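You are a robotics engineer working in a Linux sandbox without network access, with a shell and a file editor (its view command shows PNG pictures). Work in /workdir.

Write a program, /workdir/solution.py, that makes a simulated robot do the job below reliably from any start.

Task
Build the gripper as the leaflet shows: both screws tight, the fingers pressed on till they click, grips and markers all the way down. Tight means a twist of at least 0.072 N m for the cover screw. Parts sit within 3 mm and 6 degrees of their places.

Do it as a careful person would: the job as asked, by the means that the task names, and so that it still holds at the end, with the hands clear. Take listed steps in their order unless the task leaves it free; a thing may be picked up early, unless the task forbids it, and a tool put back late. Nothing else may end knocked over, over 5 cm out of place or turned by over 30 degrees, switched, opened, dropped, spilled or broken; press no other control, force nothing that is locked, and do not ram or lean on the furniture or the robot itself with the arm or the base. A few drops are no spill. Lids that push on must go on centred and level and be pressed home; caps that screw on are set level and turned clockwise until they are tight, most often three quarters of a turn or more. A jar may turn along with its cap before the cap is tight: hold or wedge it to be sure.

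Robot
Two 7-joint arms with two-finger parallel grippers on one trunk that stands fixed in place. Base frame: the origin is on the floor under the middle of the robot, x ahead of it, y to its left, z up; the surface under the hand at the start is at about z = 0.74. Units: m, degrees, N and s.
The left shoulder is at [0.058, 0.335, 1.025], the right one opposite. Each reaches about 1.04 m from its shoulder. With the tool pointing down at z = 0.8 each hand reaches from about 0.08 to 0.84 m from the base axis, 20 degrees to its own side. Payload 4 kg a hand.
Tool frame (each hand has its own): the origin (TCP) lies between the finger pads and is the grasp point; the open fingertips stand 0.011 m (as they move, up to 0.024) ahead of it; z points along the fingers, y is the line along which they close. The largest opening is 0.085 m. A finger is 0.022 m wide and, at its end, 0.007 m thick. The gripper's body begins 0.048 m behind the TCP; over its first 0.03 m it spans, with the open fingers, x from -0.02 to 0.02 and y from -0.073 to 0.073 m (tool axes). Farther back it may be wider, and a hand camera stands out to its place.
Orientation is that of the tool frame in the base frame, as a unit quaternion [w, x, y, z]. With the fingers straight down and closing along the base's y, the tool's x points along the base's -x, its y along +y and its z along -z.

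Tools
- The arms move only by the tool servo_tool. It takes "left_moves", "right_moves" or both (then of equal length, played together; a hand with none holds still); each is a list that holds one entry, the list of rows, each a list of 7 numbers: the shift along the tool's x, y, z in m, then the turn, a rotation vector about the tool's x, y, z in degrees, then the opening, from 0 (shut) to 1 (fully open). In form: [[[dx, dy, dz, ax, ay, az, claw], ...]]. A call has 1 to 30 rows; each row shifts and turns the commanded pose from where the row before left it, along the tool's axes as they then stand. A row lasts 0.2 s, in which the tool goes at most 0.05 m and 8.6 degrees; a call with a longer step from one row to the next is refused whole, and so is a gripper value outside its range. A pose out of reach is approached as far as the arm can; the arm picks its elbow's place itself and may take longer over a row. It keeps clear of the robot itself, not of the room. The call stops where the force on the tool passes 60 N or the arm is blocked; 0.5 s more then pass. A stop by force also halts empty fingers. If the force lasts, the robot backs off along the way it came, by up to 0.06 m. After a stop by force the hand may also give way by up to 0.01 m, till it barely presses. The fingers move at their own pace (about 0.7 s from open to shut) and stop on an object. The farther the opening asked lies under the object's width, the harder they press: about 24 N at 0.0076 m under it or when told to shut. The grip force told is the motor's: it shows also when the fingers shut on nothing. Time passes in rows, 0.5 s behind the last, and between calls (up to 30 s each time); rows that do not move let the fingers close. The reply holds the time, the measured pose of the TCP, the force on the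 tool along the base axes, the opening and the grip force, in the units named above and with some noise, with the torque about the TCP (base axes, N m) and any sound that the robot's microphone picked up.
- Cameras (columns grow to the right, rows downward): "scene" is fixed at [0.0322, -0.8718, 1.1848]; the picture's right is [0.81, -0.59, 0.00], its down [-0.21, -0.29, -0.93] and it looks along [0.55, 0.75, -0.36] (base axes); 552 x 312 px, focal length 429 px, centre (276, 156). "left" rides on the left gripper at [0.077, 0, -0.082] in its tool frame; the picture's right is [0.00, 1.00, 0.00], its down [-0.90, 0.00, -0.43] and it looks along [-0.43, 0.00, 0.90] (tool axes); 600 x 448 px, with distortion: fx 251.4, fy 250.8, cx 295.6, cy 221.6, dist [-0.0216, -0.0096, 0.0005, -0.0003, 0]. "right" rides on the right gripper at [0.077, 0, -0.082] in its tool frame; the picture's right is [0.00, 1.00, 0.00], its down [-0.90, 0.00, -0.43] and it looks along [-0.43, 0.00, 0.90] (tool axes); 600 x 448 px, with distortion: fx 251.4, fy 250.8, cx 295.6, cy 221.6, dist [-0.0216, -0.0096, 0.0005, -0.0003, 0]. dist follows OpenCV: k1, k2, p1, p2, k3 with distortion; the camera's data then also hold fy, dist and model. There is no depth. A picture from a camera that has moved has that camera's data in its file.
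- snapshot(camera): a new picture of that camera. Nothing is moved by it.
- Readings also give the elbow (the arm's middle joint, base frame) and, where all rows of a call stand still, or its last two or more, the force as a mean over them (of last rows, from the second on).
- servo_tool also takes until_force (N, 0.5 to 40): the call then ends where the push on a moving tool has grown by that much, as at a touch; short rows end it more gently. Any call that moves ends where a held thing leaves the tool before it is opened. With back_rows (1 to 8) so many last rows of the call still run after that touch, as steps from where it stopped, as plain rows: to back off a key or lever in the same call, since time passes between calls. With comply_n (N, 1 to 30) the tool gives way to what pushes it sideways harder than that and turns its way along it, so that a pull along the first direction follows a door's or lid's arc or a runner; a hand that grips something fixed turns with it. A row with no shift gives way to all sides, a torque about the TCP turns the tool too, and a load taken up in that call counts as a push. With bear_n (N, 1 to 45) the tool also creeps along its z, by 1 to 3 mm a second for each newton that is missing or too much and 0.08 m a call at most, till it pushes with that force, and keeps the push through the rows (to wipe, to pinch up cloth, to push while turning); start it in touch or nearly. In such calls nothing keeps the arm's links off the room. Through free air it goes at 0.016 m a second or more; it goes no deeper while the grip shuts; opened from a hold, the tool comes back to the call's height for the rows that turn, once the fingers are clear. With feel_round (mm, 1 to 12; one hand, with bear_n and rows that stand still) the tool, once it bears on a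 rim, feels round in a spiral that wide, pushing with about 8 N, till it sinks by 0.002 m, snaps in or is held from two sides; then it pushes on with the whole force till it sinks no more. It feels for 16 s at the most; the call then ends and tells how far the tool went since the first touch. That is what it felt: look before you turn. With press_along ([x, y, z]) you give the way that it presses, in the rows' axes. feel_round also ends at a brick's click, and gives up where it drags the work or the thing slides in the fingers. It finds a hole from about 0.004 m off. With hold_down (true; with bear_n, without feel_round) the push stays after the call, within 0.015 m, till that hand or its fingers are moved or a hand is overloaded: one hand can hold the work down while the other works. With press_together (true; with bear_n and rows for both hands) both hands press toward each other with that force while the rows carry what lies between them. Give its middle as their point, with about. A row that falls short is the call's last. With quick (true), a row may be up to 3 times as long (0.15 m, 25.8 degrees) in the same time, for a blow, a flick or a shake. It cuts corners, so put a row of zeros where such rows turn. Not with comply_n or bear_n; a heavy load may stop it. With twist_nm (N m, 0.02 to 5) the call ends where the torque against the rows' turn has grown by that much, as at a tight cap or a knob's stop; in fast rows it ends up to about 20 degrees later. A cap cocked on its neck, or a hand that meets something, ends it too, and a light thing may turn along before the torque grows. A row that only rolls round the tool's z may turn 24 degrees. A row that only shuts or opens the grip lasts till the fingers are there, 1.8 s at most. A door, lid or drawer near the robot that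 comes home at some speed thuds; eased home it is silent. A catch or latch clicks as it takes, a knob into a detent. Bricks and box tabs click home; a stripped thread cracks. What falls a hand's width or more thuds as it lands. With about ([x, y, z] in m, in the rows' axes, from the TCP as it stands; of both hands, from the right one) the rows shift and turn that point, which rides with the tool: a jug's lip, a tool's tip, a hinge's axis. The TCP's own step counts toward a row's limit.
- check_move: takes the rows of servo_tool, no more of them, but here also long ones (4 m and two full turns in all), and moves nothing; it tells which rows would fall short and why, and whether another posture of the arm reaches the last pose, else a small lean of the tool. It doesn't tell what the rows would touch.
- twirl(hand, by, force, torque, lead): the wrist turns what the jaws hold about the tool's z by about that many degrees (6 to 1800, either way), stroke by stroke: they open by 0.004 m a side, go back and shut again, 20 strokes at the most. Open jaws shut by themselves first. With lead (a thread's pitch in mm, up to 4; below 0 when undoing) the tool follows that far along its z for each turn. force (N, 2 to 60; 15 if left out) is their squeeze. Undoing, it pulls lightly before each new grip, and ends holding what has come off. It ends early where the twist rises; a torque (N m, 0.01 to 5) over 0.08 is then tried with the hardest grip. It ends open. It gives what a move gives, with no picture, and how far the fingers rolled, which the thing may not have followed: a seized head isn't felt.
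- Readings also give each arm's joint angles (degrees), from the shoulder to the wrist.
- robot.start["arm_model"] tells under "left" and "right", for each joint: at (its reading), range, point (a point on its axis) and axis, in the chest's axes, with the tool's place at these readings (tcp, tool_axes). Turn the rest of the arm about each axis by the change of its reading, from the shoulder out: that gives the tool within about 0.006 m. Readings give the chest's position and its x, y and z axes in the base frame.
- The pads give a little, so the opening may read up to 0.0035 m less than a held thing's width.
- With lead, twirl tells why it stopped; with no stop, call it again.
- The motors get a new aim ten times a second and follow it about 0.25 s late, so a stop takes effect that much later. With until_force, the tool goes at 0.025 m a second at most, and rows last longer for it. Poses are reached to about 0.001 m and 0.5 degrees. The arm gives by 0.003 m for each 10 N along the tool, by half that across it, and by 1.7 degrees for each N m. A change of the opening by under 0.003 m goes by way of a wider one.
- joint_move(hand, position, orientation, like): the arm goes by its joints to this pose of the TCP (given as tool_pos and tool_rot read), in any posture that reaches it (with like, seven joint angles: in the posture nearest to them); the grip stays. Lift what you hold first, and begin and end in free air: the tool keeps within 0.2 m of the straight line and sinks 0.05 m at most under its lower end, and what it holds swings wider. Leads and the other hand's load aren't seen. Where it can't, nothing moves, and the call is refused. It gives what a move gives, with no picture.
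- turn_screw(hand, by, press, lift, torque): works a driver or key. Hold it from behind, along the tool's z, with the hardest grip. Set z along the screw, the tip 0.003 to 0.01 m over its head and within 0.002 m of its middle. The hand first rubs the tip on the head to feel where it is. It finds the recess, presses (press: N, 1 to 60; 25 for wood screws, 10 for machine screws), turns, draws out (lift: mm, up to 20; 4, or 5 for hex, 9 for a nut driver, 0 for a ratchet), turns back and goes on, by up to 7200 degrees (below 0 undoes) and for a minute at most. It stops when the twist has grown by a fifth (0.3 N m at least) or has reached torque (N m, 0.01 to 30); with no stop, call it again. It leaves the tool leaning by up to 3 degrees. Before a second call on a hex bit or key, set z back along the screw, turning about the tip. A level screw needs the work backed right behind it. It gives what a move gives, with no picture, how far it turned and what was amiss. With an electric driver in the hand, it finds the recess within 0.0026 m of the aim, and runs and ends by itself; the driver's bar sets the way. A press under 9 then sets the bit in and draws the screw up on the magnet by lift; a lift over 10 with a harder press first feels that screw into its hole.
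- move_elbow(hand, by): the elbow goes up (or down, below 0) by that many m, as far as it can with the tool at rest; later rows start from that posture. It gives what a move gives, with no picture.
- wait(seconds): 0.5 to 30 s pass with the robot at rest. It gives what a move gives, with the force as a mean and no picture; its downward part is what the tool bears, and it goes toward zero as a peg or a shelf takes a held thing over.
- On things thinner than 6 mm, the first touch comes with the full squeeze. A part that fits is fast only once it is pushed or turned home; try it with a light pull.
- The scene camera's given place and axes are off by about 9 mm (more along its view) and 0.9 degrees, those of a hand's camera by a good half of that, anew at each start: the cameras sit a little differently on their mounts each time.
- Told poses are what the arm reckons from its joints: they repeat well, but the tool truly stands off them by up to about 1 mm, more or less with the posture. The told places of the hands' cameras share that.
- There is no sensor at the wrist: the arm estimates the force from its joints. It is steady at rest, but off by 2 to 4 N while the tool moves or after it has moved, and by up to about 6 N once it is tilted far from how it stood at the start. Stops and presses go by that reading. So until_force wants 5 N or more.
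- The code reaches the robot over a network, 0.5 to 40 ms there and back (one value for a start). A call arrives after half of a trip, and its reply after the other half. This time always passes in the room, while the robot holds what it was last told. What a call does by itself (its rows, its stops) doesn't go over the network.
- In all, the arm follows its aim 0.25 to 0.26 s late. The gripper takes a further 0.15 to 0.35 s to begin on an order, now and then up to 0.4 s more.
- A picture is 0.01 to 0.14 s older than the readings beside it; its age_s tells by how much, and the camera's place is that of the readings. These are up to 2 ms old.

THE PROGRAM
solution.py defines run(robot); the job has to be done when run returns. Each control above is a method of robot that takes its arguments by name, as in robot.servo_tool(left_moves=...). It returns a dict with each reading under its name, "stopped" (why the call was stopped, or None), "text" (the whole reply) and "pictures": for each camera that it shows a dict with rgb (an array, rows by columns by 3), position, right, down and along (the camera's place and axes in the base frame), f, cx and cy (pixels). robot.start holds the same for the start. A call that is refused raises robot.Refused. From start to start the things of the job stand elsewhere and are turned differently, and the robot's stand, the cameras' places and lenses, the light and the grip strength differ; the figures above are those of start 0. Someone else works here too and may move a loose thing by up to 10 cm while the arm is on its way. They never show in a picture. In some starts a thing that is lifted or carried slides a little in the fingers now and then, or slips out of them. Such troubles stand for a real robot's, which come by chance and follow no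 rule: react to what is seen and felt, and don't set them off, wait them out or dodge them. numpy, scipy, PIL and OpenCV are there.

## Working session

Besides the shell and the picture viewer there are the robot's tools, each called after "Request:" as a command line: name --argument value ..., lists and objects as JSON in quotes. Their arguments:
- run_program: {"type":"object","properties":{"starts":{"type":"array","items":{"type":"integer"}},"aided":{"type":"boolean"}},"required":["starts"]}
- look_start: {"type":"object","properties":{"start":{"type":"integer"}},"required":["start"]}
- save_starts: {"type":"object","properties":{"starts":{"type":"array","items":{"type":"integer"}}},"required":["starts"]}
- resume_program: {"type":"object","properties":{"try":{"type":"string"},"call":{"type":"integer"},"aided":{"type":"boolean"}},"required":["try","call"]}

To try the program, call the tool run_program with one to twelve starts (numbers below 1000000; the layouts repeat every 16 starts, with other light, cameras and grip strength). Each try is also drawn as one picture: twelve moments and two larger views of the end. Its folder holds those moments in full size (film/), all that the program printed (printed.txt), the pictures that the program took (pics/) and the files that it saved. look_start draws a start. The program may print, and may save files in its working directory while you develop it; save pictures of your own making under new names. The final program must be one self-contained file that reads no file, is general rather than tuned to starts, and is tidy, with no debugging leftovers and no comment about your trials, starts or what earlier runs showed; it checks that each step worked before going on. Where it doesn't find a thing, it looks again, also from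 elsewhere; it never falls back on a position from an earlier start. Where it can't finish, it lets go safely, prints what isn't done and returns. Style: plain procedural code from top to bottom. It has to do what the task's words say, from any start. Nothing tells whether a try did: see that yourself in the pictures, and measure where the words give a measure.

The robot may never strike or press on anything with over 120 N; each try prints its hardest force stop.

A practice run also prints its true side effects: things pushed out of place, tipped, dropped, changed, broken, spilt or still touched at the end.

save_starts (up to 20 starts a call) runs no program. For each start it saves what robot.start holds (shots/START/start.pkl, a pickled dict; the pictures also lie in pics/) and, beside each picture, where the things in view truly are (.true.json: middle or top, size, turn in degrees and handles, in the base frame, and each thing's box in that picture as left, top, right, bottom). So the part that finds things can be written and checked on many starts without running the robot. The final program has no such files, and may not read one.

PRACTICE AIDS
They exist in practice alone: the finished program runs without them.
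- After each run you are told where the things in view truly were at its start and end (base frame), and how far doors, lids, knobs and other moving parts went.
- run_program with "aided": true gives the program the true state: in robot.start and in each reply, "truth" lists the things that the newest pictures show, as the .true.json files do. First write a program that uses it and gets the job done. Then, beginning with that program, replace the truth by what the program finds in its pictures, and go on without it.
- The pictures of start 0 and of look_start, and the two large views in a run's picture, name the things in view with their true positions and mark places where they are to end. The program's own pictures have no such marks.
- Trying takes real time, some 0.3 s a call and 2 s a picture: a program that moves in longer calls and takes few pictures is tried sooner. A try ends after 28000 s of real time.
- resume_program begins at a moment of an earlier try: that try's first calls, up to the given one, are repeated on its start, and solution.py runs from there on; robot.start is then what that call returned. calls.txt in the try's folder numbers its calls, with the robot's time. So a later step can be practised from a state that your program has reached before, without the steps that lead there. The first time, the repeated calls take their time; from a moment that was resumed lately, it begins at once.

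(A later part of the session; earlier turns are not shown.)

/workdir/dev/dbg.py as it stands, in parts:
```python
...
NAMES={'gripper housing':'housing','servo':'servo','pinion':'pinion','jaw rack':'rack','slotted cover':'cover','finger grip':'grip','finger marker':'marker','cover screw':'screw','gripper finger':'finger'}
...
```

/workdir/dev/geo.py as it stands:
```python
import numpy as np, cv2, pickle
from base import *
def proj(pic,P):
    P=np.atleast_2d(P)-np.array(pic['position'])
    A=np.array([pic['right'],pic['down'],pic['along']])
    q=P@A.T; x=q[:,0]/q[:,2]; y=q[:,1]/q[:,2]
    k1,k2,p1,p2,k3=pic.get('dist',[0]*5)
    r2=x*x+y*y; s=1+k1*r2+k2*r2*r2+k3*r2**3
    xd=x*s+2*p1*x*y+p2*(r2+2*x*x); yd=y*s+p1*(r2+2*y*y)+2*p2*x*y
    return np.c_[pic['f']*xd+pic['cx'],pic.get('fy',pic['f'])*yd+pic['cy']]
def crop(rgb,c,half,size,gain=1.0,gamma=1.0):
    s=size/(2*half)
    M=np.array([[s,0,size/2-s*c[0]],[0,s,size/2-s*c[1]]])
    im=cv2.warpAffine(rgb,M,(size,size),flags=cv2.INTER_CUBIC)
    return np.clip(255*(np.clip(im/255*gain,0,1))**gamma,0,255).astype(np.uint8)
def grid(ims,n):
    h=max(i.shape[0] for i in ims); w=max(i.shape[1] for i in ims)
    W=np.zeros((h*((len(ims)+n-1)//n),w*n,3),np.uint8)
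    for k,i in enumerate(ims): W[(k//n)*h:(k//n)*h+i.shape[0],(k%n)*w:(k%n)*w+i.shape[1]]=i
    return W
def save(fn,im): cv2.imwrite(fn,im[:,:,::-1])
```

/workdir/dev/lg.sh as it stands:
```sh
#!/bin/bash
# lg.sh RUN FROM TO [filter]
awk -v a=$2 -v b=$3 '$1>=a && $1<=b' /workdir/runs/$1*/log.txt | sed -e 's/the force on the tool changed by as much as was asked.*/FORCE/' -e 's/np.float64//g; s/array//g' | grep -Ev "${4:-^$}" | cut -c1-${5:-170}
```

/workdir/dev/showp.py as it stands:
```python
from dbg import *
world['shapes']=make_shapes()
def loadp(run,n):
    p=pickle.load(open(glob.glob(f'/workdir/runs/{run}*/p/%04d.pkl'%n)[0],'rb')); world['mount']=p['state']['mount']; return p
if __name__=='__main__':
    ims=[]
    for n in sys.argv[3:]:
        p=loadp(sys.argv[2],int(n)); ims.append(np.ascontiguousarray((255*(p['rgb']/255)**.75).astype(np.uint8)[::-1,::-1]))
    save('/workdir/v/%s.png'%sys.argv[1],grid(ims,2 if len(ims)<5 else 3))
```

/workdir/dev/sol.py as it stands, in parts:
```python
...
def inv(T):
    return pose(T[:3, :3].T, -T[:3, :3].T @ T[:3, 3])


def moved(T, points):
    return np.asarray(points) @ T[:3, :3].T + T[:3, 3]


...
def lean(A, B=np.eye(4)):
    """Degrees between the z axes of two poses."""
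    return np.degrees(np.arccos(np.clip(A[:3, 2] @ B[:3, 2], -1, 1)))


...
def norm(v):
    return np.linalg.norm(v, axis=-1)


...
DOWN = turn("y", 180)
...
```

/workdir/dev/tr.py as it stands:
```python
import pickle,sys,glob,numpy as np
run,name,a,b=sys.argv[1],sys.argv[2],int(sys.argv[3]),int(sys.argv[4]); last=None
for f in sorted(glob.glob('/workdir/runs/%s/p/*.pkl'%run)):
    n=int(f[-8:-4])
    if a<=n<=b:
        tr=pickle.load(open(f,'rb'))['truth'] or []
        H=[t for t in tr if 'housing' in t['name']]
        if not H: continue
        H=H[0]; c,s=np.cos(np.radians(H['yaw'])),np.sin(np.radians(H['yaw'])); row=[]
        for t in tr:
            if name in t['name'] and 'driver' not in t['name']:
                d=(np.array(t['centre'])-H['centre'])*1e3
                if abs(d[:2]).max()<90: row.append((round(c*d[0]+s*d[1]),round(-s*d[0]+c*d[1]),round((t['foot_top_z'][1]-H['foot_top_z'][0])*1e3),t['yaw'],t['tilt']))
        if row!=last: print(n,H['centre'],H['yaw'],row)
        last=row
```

```bash
cd /workdir; grep ===== runs/042_start6/log.txt; sed -n 435,490p runs/042_start6/calls.txt | cut -c1-110; dev/lg.sh 042_start6 417 561 'confirm hou|work|parent|completed' 150 | head -60; cd dev; python tr.py 042_start5 screw 237 392; python tr.py 042_start6 screw 237 772
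```

```text
29 ========= add servo t 46.0 cpu 137 MB 293
95 ========= add pinion t 168.2 cpu 143 MB 293
127 ========= add rack t 208.6 cpu 147 MB 293
153 ========= add rack t 241.0 cpu 151 MB 293
214 ========= add cover t 342.2 cpu 177 MB 293
240 ========= add screw t 378.3 cpu 182 MB 293
392 ========= add screw t 559.3 cpu 194 MB 293
417 ========= screw_down  t 596.7 cpu 201 MB 293
488 ========= screw_down  t 815.0 cpu 212 MB 293
561 ========= add finger t 1031.8 cpu 222 MB 293
595 ========= add finger t 1080.0 cpu 228 MB 293
637 ========= add grip t 1144.5 cpu 237 MB 296
669 ========= add grip t 1189.9 cpu 243 MB 312
697 ========= add marker t 1230.9 cpu 250 MB 320
733 ========= add marker t 1286.2 cpu 271 MB 327
435 634.4 s servo_tool
436 635.3 s servo_tool
437 636.2 s servo_tool
438 647.3 s servo_tool
439 648.2 s servo_tool
440 649.2 s servo_tool
441 660.9 s servo_tool
442 661.8 s servo_tool
443 672.9 s servo_tool
444 673.8 s servo_tool
445 674.7 s servo_tool
446 675.6 s servo_tool
447 676.5 s servo_tool
448 677.5 s servo_tool
449 678.4 s servo_tool
450 689.5 s servo_tool
451 690.4 s servo_tool
452 691.3 s servo_tool
453 692.2 s servo_tool
454 693.1 s servo_tool
455 704.8 s servo_tool
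456 705.7 s servo_tool
457 706.6 s servo_tool
458 707.5 s servo_tool
459 719.0 s servo_tool
460 719.9 s servo_tool
461 720.8 s servo_tool
462 721.8 s servo_tool
463 733.6 s servo_tool
464 734.5 s servo_tool
465 746.0 s servo_tool
466 746.9 s servo_tool
467 747.8 s servo_tool
468 748.7 s servo_tool
469 749.6 s servo_tool
470 750.6 s servo_tool
471 751.5 s servo_tool
472 763.1 s servo_tool
473 764.2 s servo_tool
474 777.7 s twirl
475 779.0 s servo_tool
476 779.9 s servo_tool
477 780.8 s servo_tool
478 781.7 s servo_tool
479 782.6 s servo_tool
480 790.5 s servo_tool
481 791.6 s servo_tool
482 804.7 s twirl
483 806.3 s servo_tool
484 807.6 s servo_tool
485 808.7 s servo_tool
486 812.4 s servo_tool
487 813.7 s servo_tool
488 815.0 s servo_tool
489 818.7 s servo_tool
490 819.5 s move_elbow
417 ========= screw_down  t 596.7 cpu 201 MB 293
418 brace right 0 55 down
424 width 0.058 0.058 40.9
435    > stopped in row 12 (left hand): FORCE
435 touch -0.0006
474    > fingers rolled: 1.0
474    > strokes: 2
474    > stopped: the twist at the wrist rose to the torque asked for
482    > fingers rolled: 12.0
482    > strokes: 2
482    > stopped: the twist at the wrist rose to the torque asked for
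483 tight 8 True
488 ========= screw_down  t 815.0 cpu 212 MB 293
490    > right hand out of reach, approached as far as the arm can: row 1
490 brace left 0 45 down
496 width 0.058 0.058 41.3
507    > stopped in row 11 (right hand): FORCE
507 touch -0.0013
550    > fingers rolled: 0.0
550    > strokes: 2
550    > stopped: the twist at the wrist rose to the torque asked for
555    > fingers rolled: 2.0
555    > strokes: 2
555    > stopped: the twist at the wrist rose to the torque asked for
556 tight 8 True
561 ========= add finger t 1031.8 cpu 222 MB 293
237 [0.39, 0.019, 0.764] 90.0 []
252 [0.39, 0.019, 0.764] 90.0 [(61, 39, 126, -14.0, 2)]
255 [0.39, 0.019, 0.764] 90.0 [(58, -1, 91, -14.0, 7)]
258 [0.39, 0.019, 0.764] 90.0 [(60, 4, 81, -14.0, 2)]
267 [0.39, 0.019, 0.764] 90.0 [(60, -1, 69, -17.0, 0)]
276 [0.39, 0.019, 0.764] 90.0 [(60, -1, 69, -17.0, 0), (-59, 40, 128, -93.0, 3)]
279 [0.39, 0.019, 0.764] 90.0 [(60, -1, 69, -17.0, 0), (-61, 1, 93, -93.0, 7)]
284 [0.39, 0.019, 0.764] 90.0 [(60, -1, 69, -17.0, 0), (-61, 40, 130, -93.0, 7)]
287 [0.39, 0.019, 0.764] 90.0 [(60, -1, 69, -17.0, 0), (-61, 1, 93, -93.0, 9)]
292 [0.39, 0.019, 0.764] 90.0 [(60, -1, 69, -17.0, 0), (-60, 41, 132, -94.0, 7)]
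295 [0.39, 0.019, 0.764] 90.0 [(60, -1, 69, -17.0, 0), (-61, 2, 95, -94.0, 13)]
301 [0.39, 0.019, 0.764] 90.0 [(60, -1, 69, -17.0, 0)]
238 [0.509, -0.002, 0.766] -90.0 []
254 [0.509, -0.002, 0.766] -90.0 [(-61, 44, 128, -4.0, 1)]
257 [0.509, -0.002, 0.766] -90.0 [(-60, 0, 89, -5.0, 2)]
260 [0.509, -0.002, 0.766] -90.0 [(-60, -5, 81, -5.0, 3)]
376 [0.509, -0.002, 0.766] -90.0 [(-58, 40, 128, -5.0, 8)]
379 [0.509, -0.002, 0.766] -90.0 [(-58, -1, 89, -3.0, 2)]
382 [0.509, -0.002, 0.766] -90.0 [(-58, -6, 81, -4.0, 2)]
394 [0.509, -0.003, 0.766] -89.0 []
405 [0.509, -0.003, 0.766] -89.0 [(-60, 0, 69, -3.0, 0), (61, 40, 130, 16.0, 4)]
408 [0.509, -0.003, 0.766] -89.0 [(-60, 0, 69, -3.0, 0), (61, -1, 91, 16.0, 5)]
411 [0.509, -0.003, 0.766] -89.0 [(-60, 0, 69, -3.0, 0), (61, -6, 81, 16.0, 7)]
420 [0.509, -0.004, 0.766] -89.0 [(-60, 0, 69, -2.0, 0), (60, 0, 69, 20.0, 0)]
426 [0.51, -0.003, 0.766] -89.0 [(-60, 0, 69, -2.0, 0), (60, 1, 69, 20.0, 0)]
428 [0.511, -0.003, 0.766] -89.0 [(-60, 0, 69, -2.0, 0), (60, 0, 69, 20.0, 0)]
492 [0.513, -0.004, 0.766] -89.0 [(-60, 0, 65, -99.0, 0), (60, -1, 69, 19.0, 0)]
498 [0.512, -0.004, 0.766] -89.0 [(-60, 0, 64, -98.0, 0), (60, 0, 69, 19.0, 0)]
565 [0.513, -0.003, 0.766] -89.0 [(-60, 0, 65, -93.0, 0), (60, 0, 65, -67.0, 0)]
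720 [0.513, -0.003, 0.766] -89.0 [(-60, 0, 65, -93.0, 0), (60, 0, 64, -67.0, 0)]
731 [0.513, -0.003, 0.766] -89.0 [(-60, 0, 65, -93.0, 0), (60, 0, 65, -67.0, 0)]
765 [0.513, -0.003, 0.766] -89.0 [(-60, 0, 64, -93.0, 0), (60, 0, 65, -67.0, 0)]
769 [0.513, -0.003, 0.766] -89.0 [(-60, 0, 65, -93.0, 0), (60, 0, 65, -67.0, 0)]
```

```bash
cd /workdir/dev; python vb.py a 042_start5 screw 45 276 279 284 295; cat ov.py | head -40; cat dbg.py
```

```text
# python ov.py OUT RUN kind call... : fit kind freely in logged picture(s) and draw
from showp import *
def state_pose(p,kind):
    st=p['state']; C=camera(p); c=[]
    for k,T in st['things']:
        if k==kind: c.append(T)
    for h,(k,T) in st['held'].items():
        if k==kind and h==p['hand']: return p['tool']@T
    H=[T for k,T in st['things'] if k=='housing']
    for k,T in st['built']:
        if k==kind: c.append(H[0]@T)
    return min(c,key=lambda T:norm(T[:3,3]-p['tool'][:3,3]))
if __name__=='__main__':
    ims=[]; kind=sys.argv[3]
    for n in sys.argv[4:]:
        p=loadp(sys.argv[2],int(n)); T0=state_pose(p,kind); sh=world['shapes'][kind]
        T,s=fit(sh,T0,[(p,[own_hand(p)])],T0,belief(5,3),(3,2,1.5,1.2,1.2,1.2)); print(n,show6(T0),show6(T),s)
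        ims+=[draw(p,[(sh,T,[own_hand(p)])],size=520,r=.8)]
    save('/workdir/v/%s.png'%sys.argv[1],grid(ims,2 if len(ims)<5 else 3))
import sys,pickle,time,json,glob; sys.path.insert(0,'/workdir/dev')
from sol import *
import sol
from geo import crop,grid,save
np.set_printoptions(precision=2,suppress=True,linewidth=170)
NAMES={'gripper housing':'housing','servo':'servo','pinion':'pinion','jaw rack':'rack','slotted cover':'cover','finger grip':'grip','finger marker':'marker','cover screw':'screw','gripper finger':'finger'}
OFFS={'rack':(-28.0,5.85),'finger':(10.7,0)}
def true_pose(t):
    k=NAMES[t['name']]; o=OFFS.get(k,(0,0))
    return shift(t['centre'][0],t['centre'][1],t['foot_top_z'][0])@turn('z',t['yaw'])@shift(o[0]*MM,o[1]*MM)
class Fake:
    def __init__(s,st): s.start=st
def survey_data(s):
    d=pickle.load(open(glob.glob(f'/workdir/runs/0[01][90]_start{s}/survey.pkl')[0],'rb')); setup(Fake(d['start'])); T={}
    for p in d['pics']:
        p.update(opening=FULL_WIDTH,load=None,tool=told_camera(p)@inv(world['told_mount'][p['hand']]))
        for t in p['truth'] or []: T[(t['name'],tuple(t['centre']))]=t
    for t in d['start']['truth']: T[(t['name'],tuple(t['centre']))]=t
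    return d['pics'],list(T.values())
def draw(pic,items,half=None,size=400,gamma=.7,c=None,r=.9):
    uvs=[project(pic,moved(T,sh['points'][edges_in_view(pic,sh,T,scr)])) for sh,T,scr in items]; al=np.concatenate(uvs)
    if c is None: c=(al.min(0)+al.max(0))/2 if len(al) else np.array([300.,224])
    if half is None: half=max(20,(al.max(0)-al.min(0)).max()*.6) if len(al) else 200
    im=crop(pic['rgb'],c,half,size,gamma=gamma); s=size/(2*half)
    for uv,col in zip(uvs,[(255,0,0),(0,255,255),(255,255,0),(255,0,255)]*9):
        for u in (uv-c)*s+size/2: cv2.circle(im,(int(round(u[0]*16)),int(round(u[1]*16))),int(r*16),col,-1,cv2.LINE_AA,4)
    return np.ascontiguousarray(im[::-1,::-1])
def show6(T): return np.r_[T[:3,3]*1e3,Rotation.from_matrix(T[:3,:3]).as_rotvec(degrees=True)]
```

View /workdir/v/a.png

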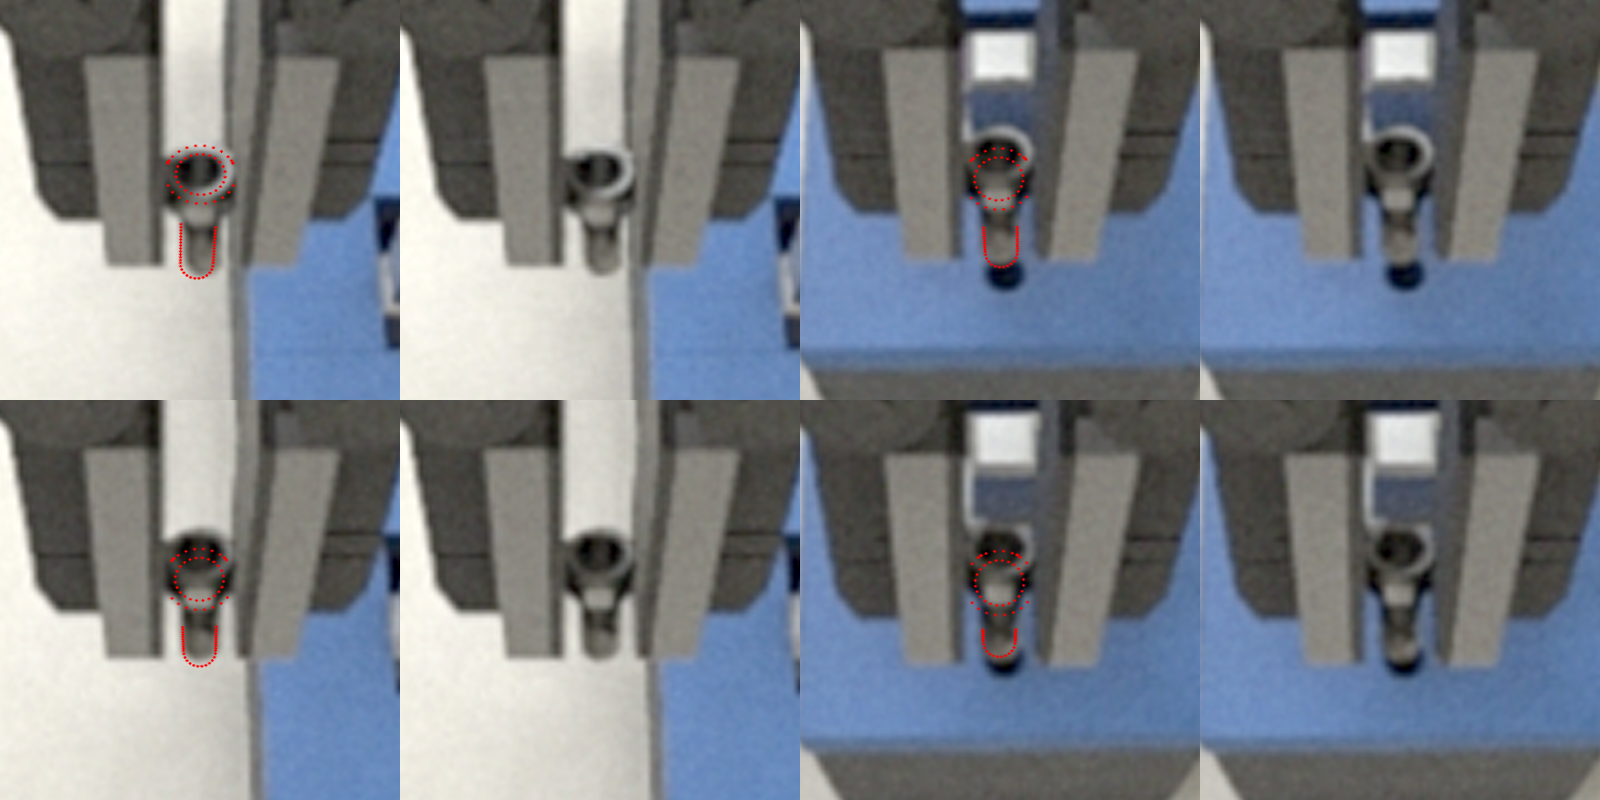

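```bash
cd /workdir/dev; cat > ih.py <<'E'
# true pose of the held thing's centre in the tool frame
from dbg import *
for run in sys.argv[2:]:
  last=0
  for f in sorted(glob.glob('/workdir/runs/%s/p/*.pkl'%run)):
    p=pickle.load(open(f,'rb')); h=p['state']['held'].get(p['hand'])
    if h and h[0]==sys.argv[1] and p['truth']:
        c=[t for t in p['truth'] if NAMES.get(t['name'])==h[0]]
        if not c: continue
        t=min(c,key=lambda t:norm(np.array(t['centre'])-p['tool'][:3,3]))
        x=moved(inv(p['tool']),t['centre'])*1e3
        if norm(x)<60: print(run,f[-8:-4],'true centre',x.round(1),'tilt',t['tilt'],'belief before',(moved(h[1],[0,0,.01])*1e3).round(1),'lean %.0f'%lean(p['tool']@h[1]),'w %.1f'%(p['opening']*1e3),'tool lean %.0f'%lean(p['tool'],DOWN))
E
python ih.py screw '042_start*' '041_start*' | cut -c11-; cd ..; dev/lg.sh 042_start6 308 392 'confirm hou|work|parent|completed|stopped in|entry' 150
```

```text
 0252 true centre [-0.6 -0.5 29.7] tilt 2 belief before [-0.2  0.  28.7] lean 0 w 8.6 tool lean 0
 0255 true centre [-0.5 -0.4 29.3] tilt 7 belief before [-1.6 -0.3 31.8] lean 0 w 8.6 tool lean 7
 0258 true centre [-1.  -0.5 29.2] tilt 2 belief before [-0.4 -0.3 29.8] lean 0 w 8.6 tool lean 2
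 0276 true centre [ 0.1 -0.2 27.6] tilt 3 belief before [ 0.2  0.  28.7] lean 0 w 9.4 tool lean 0
 0279 true centre [ 0.2  0.  26.2] tilt 7 belief before [-0.8 -0.5 31. ] lean 0 w 8.6 tool lean 6
 0284 true centre [ 0.6 -0.6 26.3] tilt 7 belief before [-0.9 -0.3 31.2] lean 0 w 8.6 tool lean 6
 0287 true centre [ 0.1  0.1 26. ] tilt 9 belief before [-1.3 -0.3 30.6] lean 0 w 8.6 tool lean 8
 0292 true centre [ 0.5 -0.3 25.2] tilt 7 belief before [-1.  -0.3 30.8] lean 0 w 8.6 tool lean 7
 0295 true centre [ 0.1  0.3 24.9] tilt 13 belief before [-2.  -0.3 30.8] lean 0 w 8.6 tool lean 12
 0301 true centre [ 0.4 -0.3 25.2] tilt 13 belief before [-2.  -0.5 35.2] lean 0 w 8.6 tool lean 12
 0254 true centre [ 1.9  0.6 26.7] tilt 1 belief before [ 0.   0.  28.6] lean 0 w 8.8 tool lean 0
 0257 true centre [ 1.8  0.1 27.4] tilt 2 belief before [ 0.1  0.2 28.5] lean 0 w 8.8 tool lean 3
 0260 true centre [ 1.1 -0.1 26.4] tilt 3 belief before [ 0.3  0.2 28.1] lean 0 w 8.8 tool lean 3
 0376 true centre [ 1.9 -0.4 26.5] tilt 8 belief before [ 1.6  0.2 27.9] lean 0 w 8.8 tool lean 8
 0379 true centre [ 1.6 -0.  27.2] tilt 2 belief before [ 0.5 -0.1 27.9] lean 0 w 8.8 tool lean 1
 0382 true centre [ 1.5 -0.4 26.4] tilt 2 belief before [ 0.6 -0.  27.1] lean 0 w 8.8 tool lean 2
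 0405 true centre [-0.1  0.2 26. ] tilt 4 belief before [-0.5  0.  28.3] lean 0 w 8.8 tool lean 0
 0408 true centre [ 0.2  0.1 26.5] tilt 5 belief before [-0.7  0.2 28.6] lean 0 w 8.8 tool lean 2
 0411 true centre [-0.1  0.1 25.8] tilt 7 belief before [-0.9  0.3 27.2] lean 0 w 8.8 tool lean 4
 0229 true centre [ 1.1 -1.7 26.1] tilt 4 belief before [-0.1 -0.  28.5] lean 0 w 9.2 tool lean 0
 0232 true centre [ 1.  -1.4 26.8] tilt 3 belief before [-0.6 -0.3 28.4] lean 0 w 9.2 tool lean 1
 0241 true centre [ 1.5 -0.5 26. ] tilt 1 belief before [-0.6 -0.4 28.4] lean 0 w 8.8 tool lean 2
 0244 true centre [ 1.7 -0.8 26.3] tilt 1 belief before [-0.8 -0.2 28.5] lean 0 w 8.8 tool lean 1
 0275 true centre [ 1.2 -0.3 26. ] tilt 2 belief before [-0.  -0.  28.3] lean 0 w 8.8 tool lean 0
 0278 true centre [ 1.3 -0.5 26.5] tilt 2 belief before [-0.5  0.1 28.3] lean 0 w 8.8 tool lean 1
 0289 true centre [ 0.2 -0.6 26.5] tilt 1 belief before [-0.3  0.1 28.3] lean 0 w 8.8 tool lean 0
 0292 true centre [ 1.  -0.6 25.9] tilt 1 belief before [-0.6  0.  28.3] lean 0 w 8.8 tool lean 1
 0228 true centre [ 1.7  1.3 28. ] tilt 2 belief before [-0.3 -0.  28.6] lean 0 w 9.2 tool lean 1
 0231 true centre [ 1.7  1.2 28.6] tilt 1 belief before [ 0.3  0.1 28.7] lean 0 w 9.2 tool lean 0
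 0242 true centre [ 1.6  1.  28.8] tilt 2 belief before [ 0.8  0.2 28.7] lean 0 w 9.2 tool lean 1
 0245 true centre [ 1.6  1.7 28. ] tilt 1 belief before [ 0.6  0.2 28.7] lean 0 w 9.2 tool lean 1
 0273 true centre [ 0.9  1.6 26.6] tilt 3 belief before [-0.6  0.  28.4] lean 0 w 8.9 tool lean 0
 0276 true centre [ 0.8  2.1 27. ] tilt 3 belief before [-0.6  0.3 28.4] lean 0 w 8.9 tool lean 1
 0287 true centre [ 1.2  1.3 27.2] tilt 2 belief before [-0.3  0.3 28.4] lean 0 w 8.9 tool lean 1
 0290 true centre [ 0.8  2.1 26.8] tilt 2 belief before [-0.6  0.4 28.4] lean 0 w 8.9 tool lean 1
 0205 true centre [-3.3 -1.  27.1] tilt 1 belief before [-0.1  0.  28.3] lean 0 w 8.8 tool lean 0
 0208 true centre [-3.4 -0.5 27.6] tilt 1 belief before [-0.3  0.  28.3] lean 0 w 8.8 tool lean 0
 0234 true centre [ 0.4 -0.5 26. ] tilt 2 belief before [-0.2  0.  28.2] lean 0 w 8.8 tool lean 1
 0237 true centre [ 1.1 -0.6 26.8] tilt 3 belief before [-0.6 -0.2 28.2] lean 0 w 8.8 tool lean 1
 0242 true centre [ 0.6  0.4 27.2] tilt 1 belief before [ 0.1  0.  28.5] lean 0 w 8.9 tool lean 1
 0245 true centre [ 0.   0.7 27. ] tilt 3 belief before [-0.4 -0.1 28.5] lean 0 w 8.9 tool lean 2
 0256 true centre [ 0.4  0.3 27.1] tilt 2 belief before [-0.3 -0.1 28.5] lean 0 w 8.9 tool lean 1
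 0259 true centre [ 0.5  0.6 27.3] tilt 3 belief before [-0.6 -0.1 28.6] lean 0 w 8.9 tool lean 2
 0297 true centre [ 0.7 -0.7 28.8] tilt 11 belief before [-0.1  0.  28.7] lean 0 w 9.2 tool lean 0
 0300 true centre [ 1.1 -0.9 28.4] tilt 11 belief before [-0.1 -0.1 28.8] lean 0 w 9.2 tool lean 0
 0311 true centre [ 0.3 -1.1 28.8] tilt 9 belief before [ 0.  -0.1 28.8] lean 0 w 9.2 tool lean 2
 0314 true centre [ 0.9 -1.4 29. ] tilt 7 belief before [ 0.7 -0.3 28.8] lean 0 w 9.2 tool lean 4
308 down 0.77 0.21 3.95 0.13 -0.21 -0.05 F [1.0, 0.0, 1.5]
316 down 0.21 0.22 3.96 -0.03 -0.21 -0.05 F [-0.4, -0.9, -0.4]
324 down -0.41 -0.09 3.95 0.13 -0.21 -0.05 F [-0.4, -0.2, -0.6]
332 down 0.94 0.89 3.35 0.21 -0.29 -0.05 F [-2.5, -0.1, 6.2]
335 down 0.29 -0.46 3.75 0.05 -0.13 -0.06 F [-0.5, -1.4, -0.5]
343 down 0.16 -0.10 3.76 0.05 -0.13 -0.06 F [0.0, 0.4, -0.3]
351 down 1.03 0.38 3.66 0.05 -0.13 -0.06 F [1.0, 1.1, 0.7]
359 down 0.86 0.25 3.86 -0.03 -0.21 -0.05 F [0.1, -0.1, 0.3]
367 down 0.92 1.07 3.25 0.21 -0.29 -0.05 F [-2.6, 0.0, 5.2]
373 down 1.20 0.51 3.66 -0.03 -0.21 -0.05 F [-0.3, 0.5, 0.8]
376 hold screw sup 0.50 d -2.37 -0.72 0.11 2.42 -7.44 0.28 | at 0.51 0.09 37.91 126.45 127.19 -1.21
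379 hold screw sup 0.66 d 0.16 0.18 -0.06 -0.49 0.50 -0.01 | at 0.67 0.27 37.85 126.46 127.17 -2.31
381 down 0.66 0.08 10.96 0.06 0.01 -0.27 F [0.5, -2.7, 5.4]
382 hold screw sup 0.64 d -0.63 0.41 -0.01 -1.33 -3.00 0.20 | at 0.03 0.66 37.10 124.13 125.18 -0.46
390 down -0.08 0.85 -0.04 -0.16 0.26 0.15 F [-2.6, -0.4, 1.3]
392 ========= add screw t 559.3 cpu 194 MB 293
392 plan screw 1.1524 ('right', (0.0089, 0.030899999999999997), 0)
```

```bash
cd /workdir; ls -la --time-style=full-iso runs/041_start0/ck_* | awk '{print $7,$9}' | cut -c1-8,19- | tr '\n' ' '; grep ==== runs/041_start0/log.txt | cut -c1-60 | tr '\n' ';'; cat dev/h_driver_exp.py; ls runs | tr '\n' ' '; grep -h -i -A6 'turn_screw\|recess\|amiss' runs/03*/log.txt runs/040*/log.txt | cut -c1-260 | head -70
```

```text
18:25:25 runs/041_start0/ck_0026.pkl 18:26:54 runs/041_start0/ck_0076.pkl 18:27:36 runs/041_start0/ck_0105.pkl 18:28:17 runs/041_start0/ck_0136.pkl 18:29:36 runs/041_start0/ck_0185.pkl 18:30:17 runs/041_start0/ck_0212.pkl 18:31:35 runs/041_start0/ck_0258.pkl 18:33:18 runs/041_start0/ck_0303.pkl 19:02:51 runs/041_start0/ck_0495.pkl 19:15:10 runs/041_start0/ck_0581.pkl 19:16:20 runs/041_start0/ck_0614.pkl 19:17:24 runs/041_start0/ck_0647.pkl 19:19:17 runs/041_start0/ck_0694.pkl 19:20:38 runs/041_start0/ck_0723.pkl 19:22:24 runs/041_start0/ck_0765.pkl 26 ========= add servo t 29.2 cpu 87 MB 292;76 ========= add pinion t 127.5 cpu 90 MB 292;105 ========= add rack t 163.2 cpu 92 MB 292;136 ========= add rack t 198.1 cpu 94 MB 292;185 ========= add cover t 272.3 cpu 99 MB 292;212 ========= add screw t 310.4 cpu 102 MB 292;258 ========= add screw t 366.5 cpu 111 MB 292;303 ========= screw_down  t 432.3 cpu 119 MB 298;495 ========= screw_down  t 990.4 cpu 147 MB 300;581 ========= add finger t 1237.4 cpu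 155 MB 300;614 ========= add finger t 1284.6 cpu 159 MB 317;647 ========= add grip t 1330.0 cpu 164 MB 334;694 ========= add grip t 1392.4 cpu 174 MB 342;723 ========= add marker t 1437.3 cpu 181 MB 349;765 ========= add marker t 1501.6 cpu 190 MB 356;def tr():
    p=look('left')
    return [t for t in TRUTH['now'] if 'screw' in t['name']]
def run(robot):
    robot=Spy(robot); restore(robot,'/workdir/runs/021_start1/ck_0310.pkl')
    world['reading']=robot.wait(seconds=.5)
    for h in HANDS: world['aim'][h]=tool(h)
    world['claw']['right']=.015/FULL_WIDTH; world['claw']['left']=0
    move('right',shift(z=.05)@tool('right'),step=.01); park('right'); play('left',[],.08,still=3); move('left',tool('left')@shift(z=-.06),step=.01); park('left')
    d=loose('screwdriver')[0]
    world['things']=apart(world['things'],d); AX=shift(z=0.0155)@turn('y',90)
    for k in range(4):
        G=min([tool_down((-.035,0,.012+.008),y,t) for y in (0,180) for t in (0,10,-10)],key=lambda G:route('right',d['pose']@G@shift(z=-.08),.92)[0]+effort('right',d['pose']@G)+lean(G,DOWN)/20)
        travel('right',d['pose']@G@shift(z=-.08),.92,.06); p=look('right')
        t=[t for t in TRUTH['now'] if 'driver' in t['name']][0]; d['pose']=shift(*t['centre'][:2],.7395)@turn('z',t['yaw'])
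        move('right',d['pose']@G@shift(z=-.05),still=1); move('right',d['pose']@G,step=.005,still=1,until_force=9); play('right',[],0,still=4); out('X w',width('right'))
        inh=inv(tool('right'))@d['pose']@AX; inh[1,3]=0
        if not move('right',shift(z=.2)@world['aim']['right'],step=.015): break
        play('right',[],.06,still=4); look('right'); t=[t for t in TRUTH['now'] if 'driver' in t['name']][0]; d['pose']=shift(*t['centre'][:2],.7395)@turn('z',t['yaw'])
    travel('right',handiest('right',[(abs(a+90)/30,shift(x,-.08,1.0)@turn('z',a)@turn('y',90)@inv(inh)) for a in (-90,-60,-120,-45) for x in (.5,.6)],1.0),1.0); look('right')
    A=tool('right')@inh; out('X',f6(A),[t for t in TRUTH['now'] if 'driver' in t['name']])
    best=min([(route('left',A@shift(z=-.18)@turn('z',a),1.0)[0],a) for a in (90,270)]); out('X',best); L=A@turn('z',best[1])
    travel('left',L@shift(z=-.18),1.0,.05); look('left'); move('left',L@shift(z=-.082),step=.01,still=2,until_force=9); settle('left',L@shift(z=-.082)); look('left'); play('left',[],0,still=4); out('X w',width('left'))
    play('right',[],.06,still=3); move('right',shift(z=.06)@world['aim']['right'],step=.01); park('right')
    inl=inv(tool('left'))@A; look('left')
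    screw=world['built'][-2]; S=housing()['pose']@screw['seat']
    head=np.array([.3872,-.081,.803])
    travel('left',handiest('left',[(0,tool_down(head+[0,0,.184+.04],y)) for y in range(0,360,30)],1.08),1.08); look('left'); checkpoint('over')
    for tq in (.09,.12):
        T=tr(); d=[t for t in T if 'driver' in t['name']][0]; H=tool('left')
        ax=unit(np.array(d['centre'])-np.array(d['handles'][0])); tip=np.array(d['centre'])+unit(H[:3,2]+unit(np.array(d['centre'])-H[:3,3]))*.102; out('X',d,f6(H@DOWN),tip,width('left'))
        goal=shift(*head+[0,0,.005]-tip)@H
        move('left',shift(z=.005)@goal,still=1); settle('left',goal); T=tr()
        r=act('turn_screw',hand='left',by=300,press=10,lift=4,torque=tq)
        world['aim']['left']=tool('left')
        T=tr(); out('X',tq,[(t['name'][:7],t['centre'],t['yaw']) for t in T],[(t['centre'],t['yaw']) for t in TRUTH['now'] if 'housing' in t['name']],f6(tool('left')@DOWN),r['t'])
        H=tool('left'); move('left',shift(z=.015)@H,step=.005); move('left',pose(tool_down((0,0,0),heading(H@DOWN))[:3,:3],H[:3,3]+[0,0,.02]),still=2)
002_start0 003_start0 004_start0 005_start0 006_start0 007_start0 008_start0 009_start0 009_start1 009_start2 009_start3 010_start10 010_start11 010_start12 010_start13 010_start14 010_start15 010_start4 010_start5 010_start6 010_start7 010_start8 010_start9 011_start4 012_start4 013_start4 014_start4 015_start4 016_start4 017_start4 018_start4 019_start4 020_start1 020_start4 021_start1 021_start4 022_start1 023_start1 024_start1 025_start1 026_start1 027_start1 028_start1 029_start1 030_start1 031_start0 031_start2 031_start3 031_start5 031_start6 031_start7 032_start1 033_start1 034_start1 035_start1 036_start1 037_start1 038_start1 039_start1 040_start1 041_start0 041_start2 041_start3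 041_start4 042_start5 042_start6 346    > stopped: the bit has found no recess
347 X 0.072 [('cover s', [0.391, 0.039, 0.797], -15.0), ('cover s', [0.387, -0.081, 0.793], 116.0), ('cross s', [0.377, -0.07, 0.901], -168.0)] [([0.389, -0.021, 0.764], -92.0)] 382.00 -69.60 971.30 4.24 -0.18 176.62 [-0.19, -0.14, -0.02]
349 X [ 0.00992491 -0.01346952 -0.99986002] [ 0.38401234 -0.07237389  0.81101428] 90 0.0336
353    > turned: 0.0
353    > stopped: the bit has found no recess
354 X 0.072 [('cover s', [0.391, 0.038, 0.797], -15.0), ('cover s', [0.387, -0.081, 0.793], 116.0), ('cross s', [0.377, -0.068, 0.901], -177.0)] [([0.389, -0.021, 0.764], -92.0)] 382.50 -67.80 971.40 4.49 -0.54 179.48 [0.07, -0.24, 0.05]
356 X [ 0.00423646 -0.01059115 -0.99993494] [ 0.38443212 -0.0710803   0.81000664] 90 0.0331
365    > turned: 0.0
365    > stopped: the bit has found no recess
366 X 0.1 [('cover s', [0.391, 0.038, 0.797], -15.0), ('cover s', [0.387, -0.082, 0.793], 116.0), ('cross s', [0.379, -0.067, 0.897], 178.0)] [([0.389, -0.022, 0.764], -92.0)] 383.50 -66.50 967.70 4.25 -0.53 177.08 [-0.07, -0.22, 0.13]
368 X [ 0.00141196 -0.01482557 -0.9998891 ] [ 0.38414402 -0.06951221  0.80701131] 90 0.0331
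377    > turned: 191.0
378 X 0.1 [('cover s', [0.391, 0.038, 0.797], -15.0), ('cover s', [0.387, -0.082, 0.793], 116.0), ('cross s', [0.39, -0.07, 0.897], -42.0)] [([0.389, -0.022, 0.764], -92.0)] 386.40 -65.40 967.90 -1.31 -3.21 -53.37 [0.07, -0.4, 0.02]
380 X [ 0.00426008 -0.01349027 -0.99989993] [ 0.38643453 -0.06837601  0.80701021] 90 0.0331
389    > turned: 199.0
--
396    > stopped: the bit has left its recess
397 X 0.17 [('cover s', [0.391, 0.038, 0.797], -15.0), ('cover s', [0.387, -0.082, 0.793], 116.0), ('cross s', [0.391, -0.068, 0.893], -34.0)] [([0.389, -0.022, 0.764], -92.0)] 386.10 -64.40 963.50 -1.05 -3.27 -37.69 [-0.17, -0.13, 0.27]
399 X [ 7.02129824e-04 -1.05319474e-02 -9.99944291e-01] [ 0.38707162 -0.06707426  0.80200568] 89 0.0331
406    > turned: 199.0
407 X 0.22 [('cover s', [0.391, 0.038, 0.797], -15.0), ('cover s', [0.387, -0.082, 0.793], 116.0), ('cross s', [0.392, -0.065, 0.883], -57.0)] [([0.389, -0.022, 0.764], -92.0)] 389.10 -60.20 953.70 -1.66 -3.08 -51.58 [-0.18, -0.2, 0.1]
```

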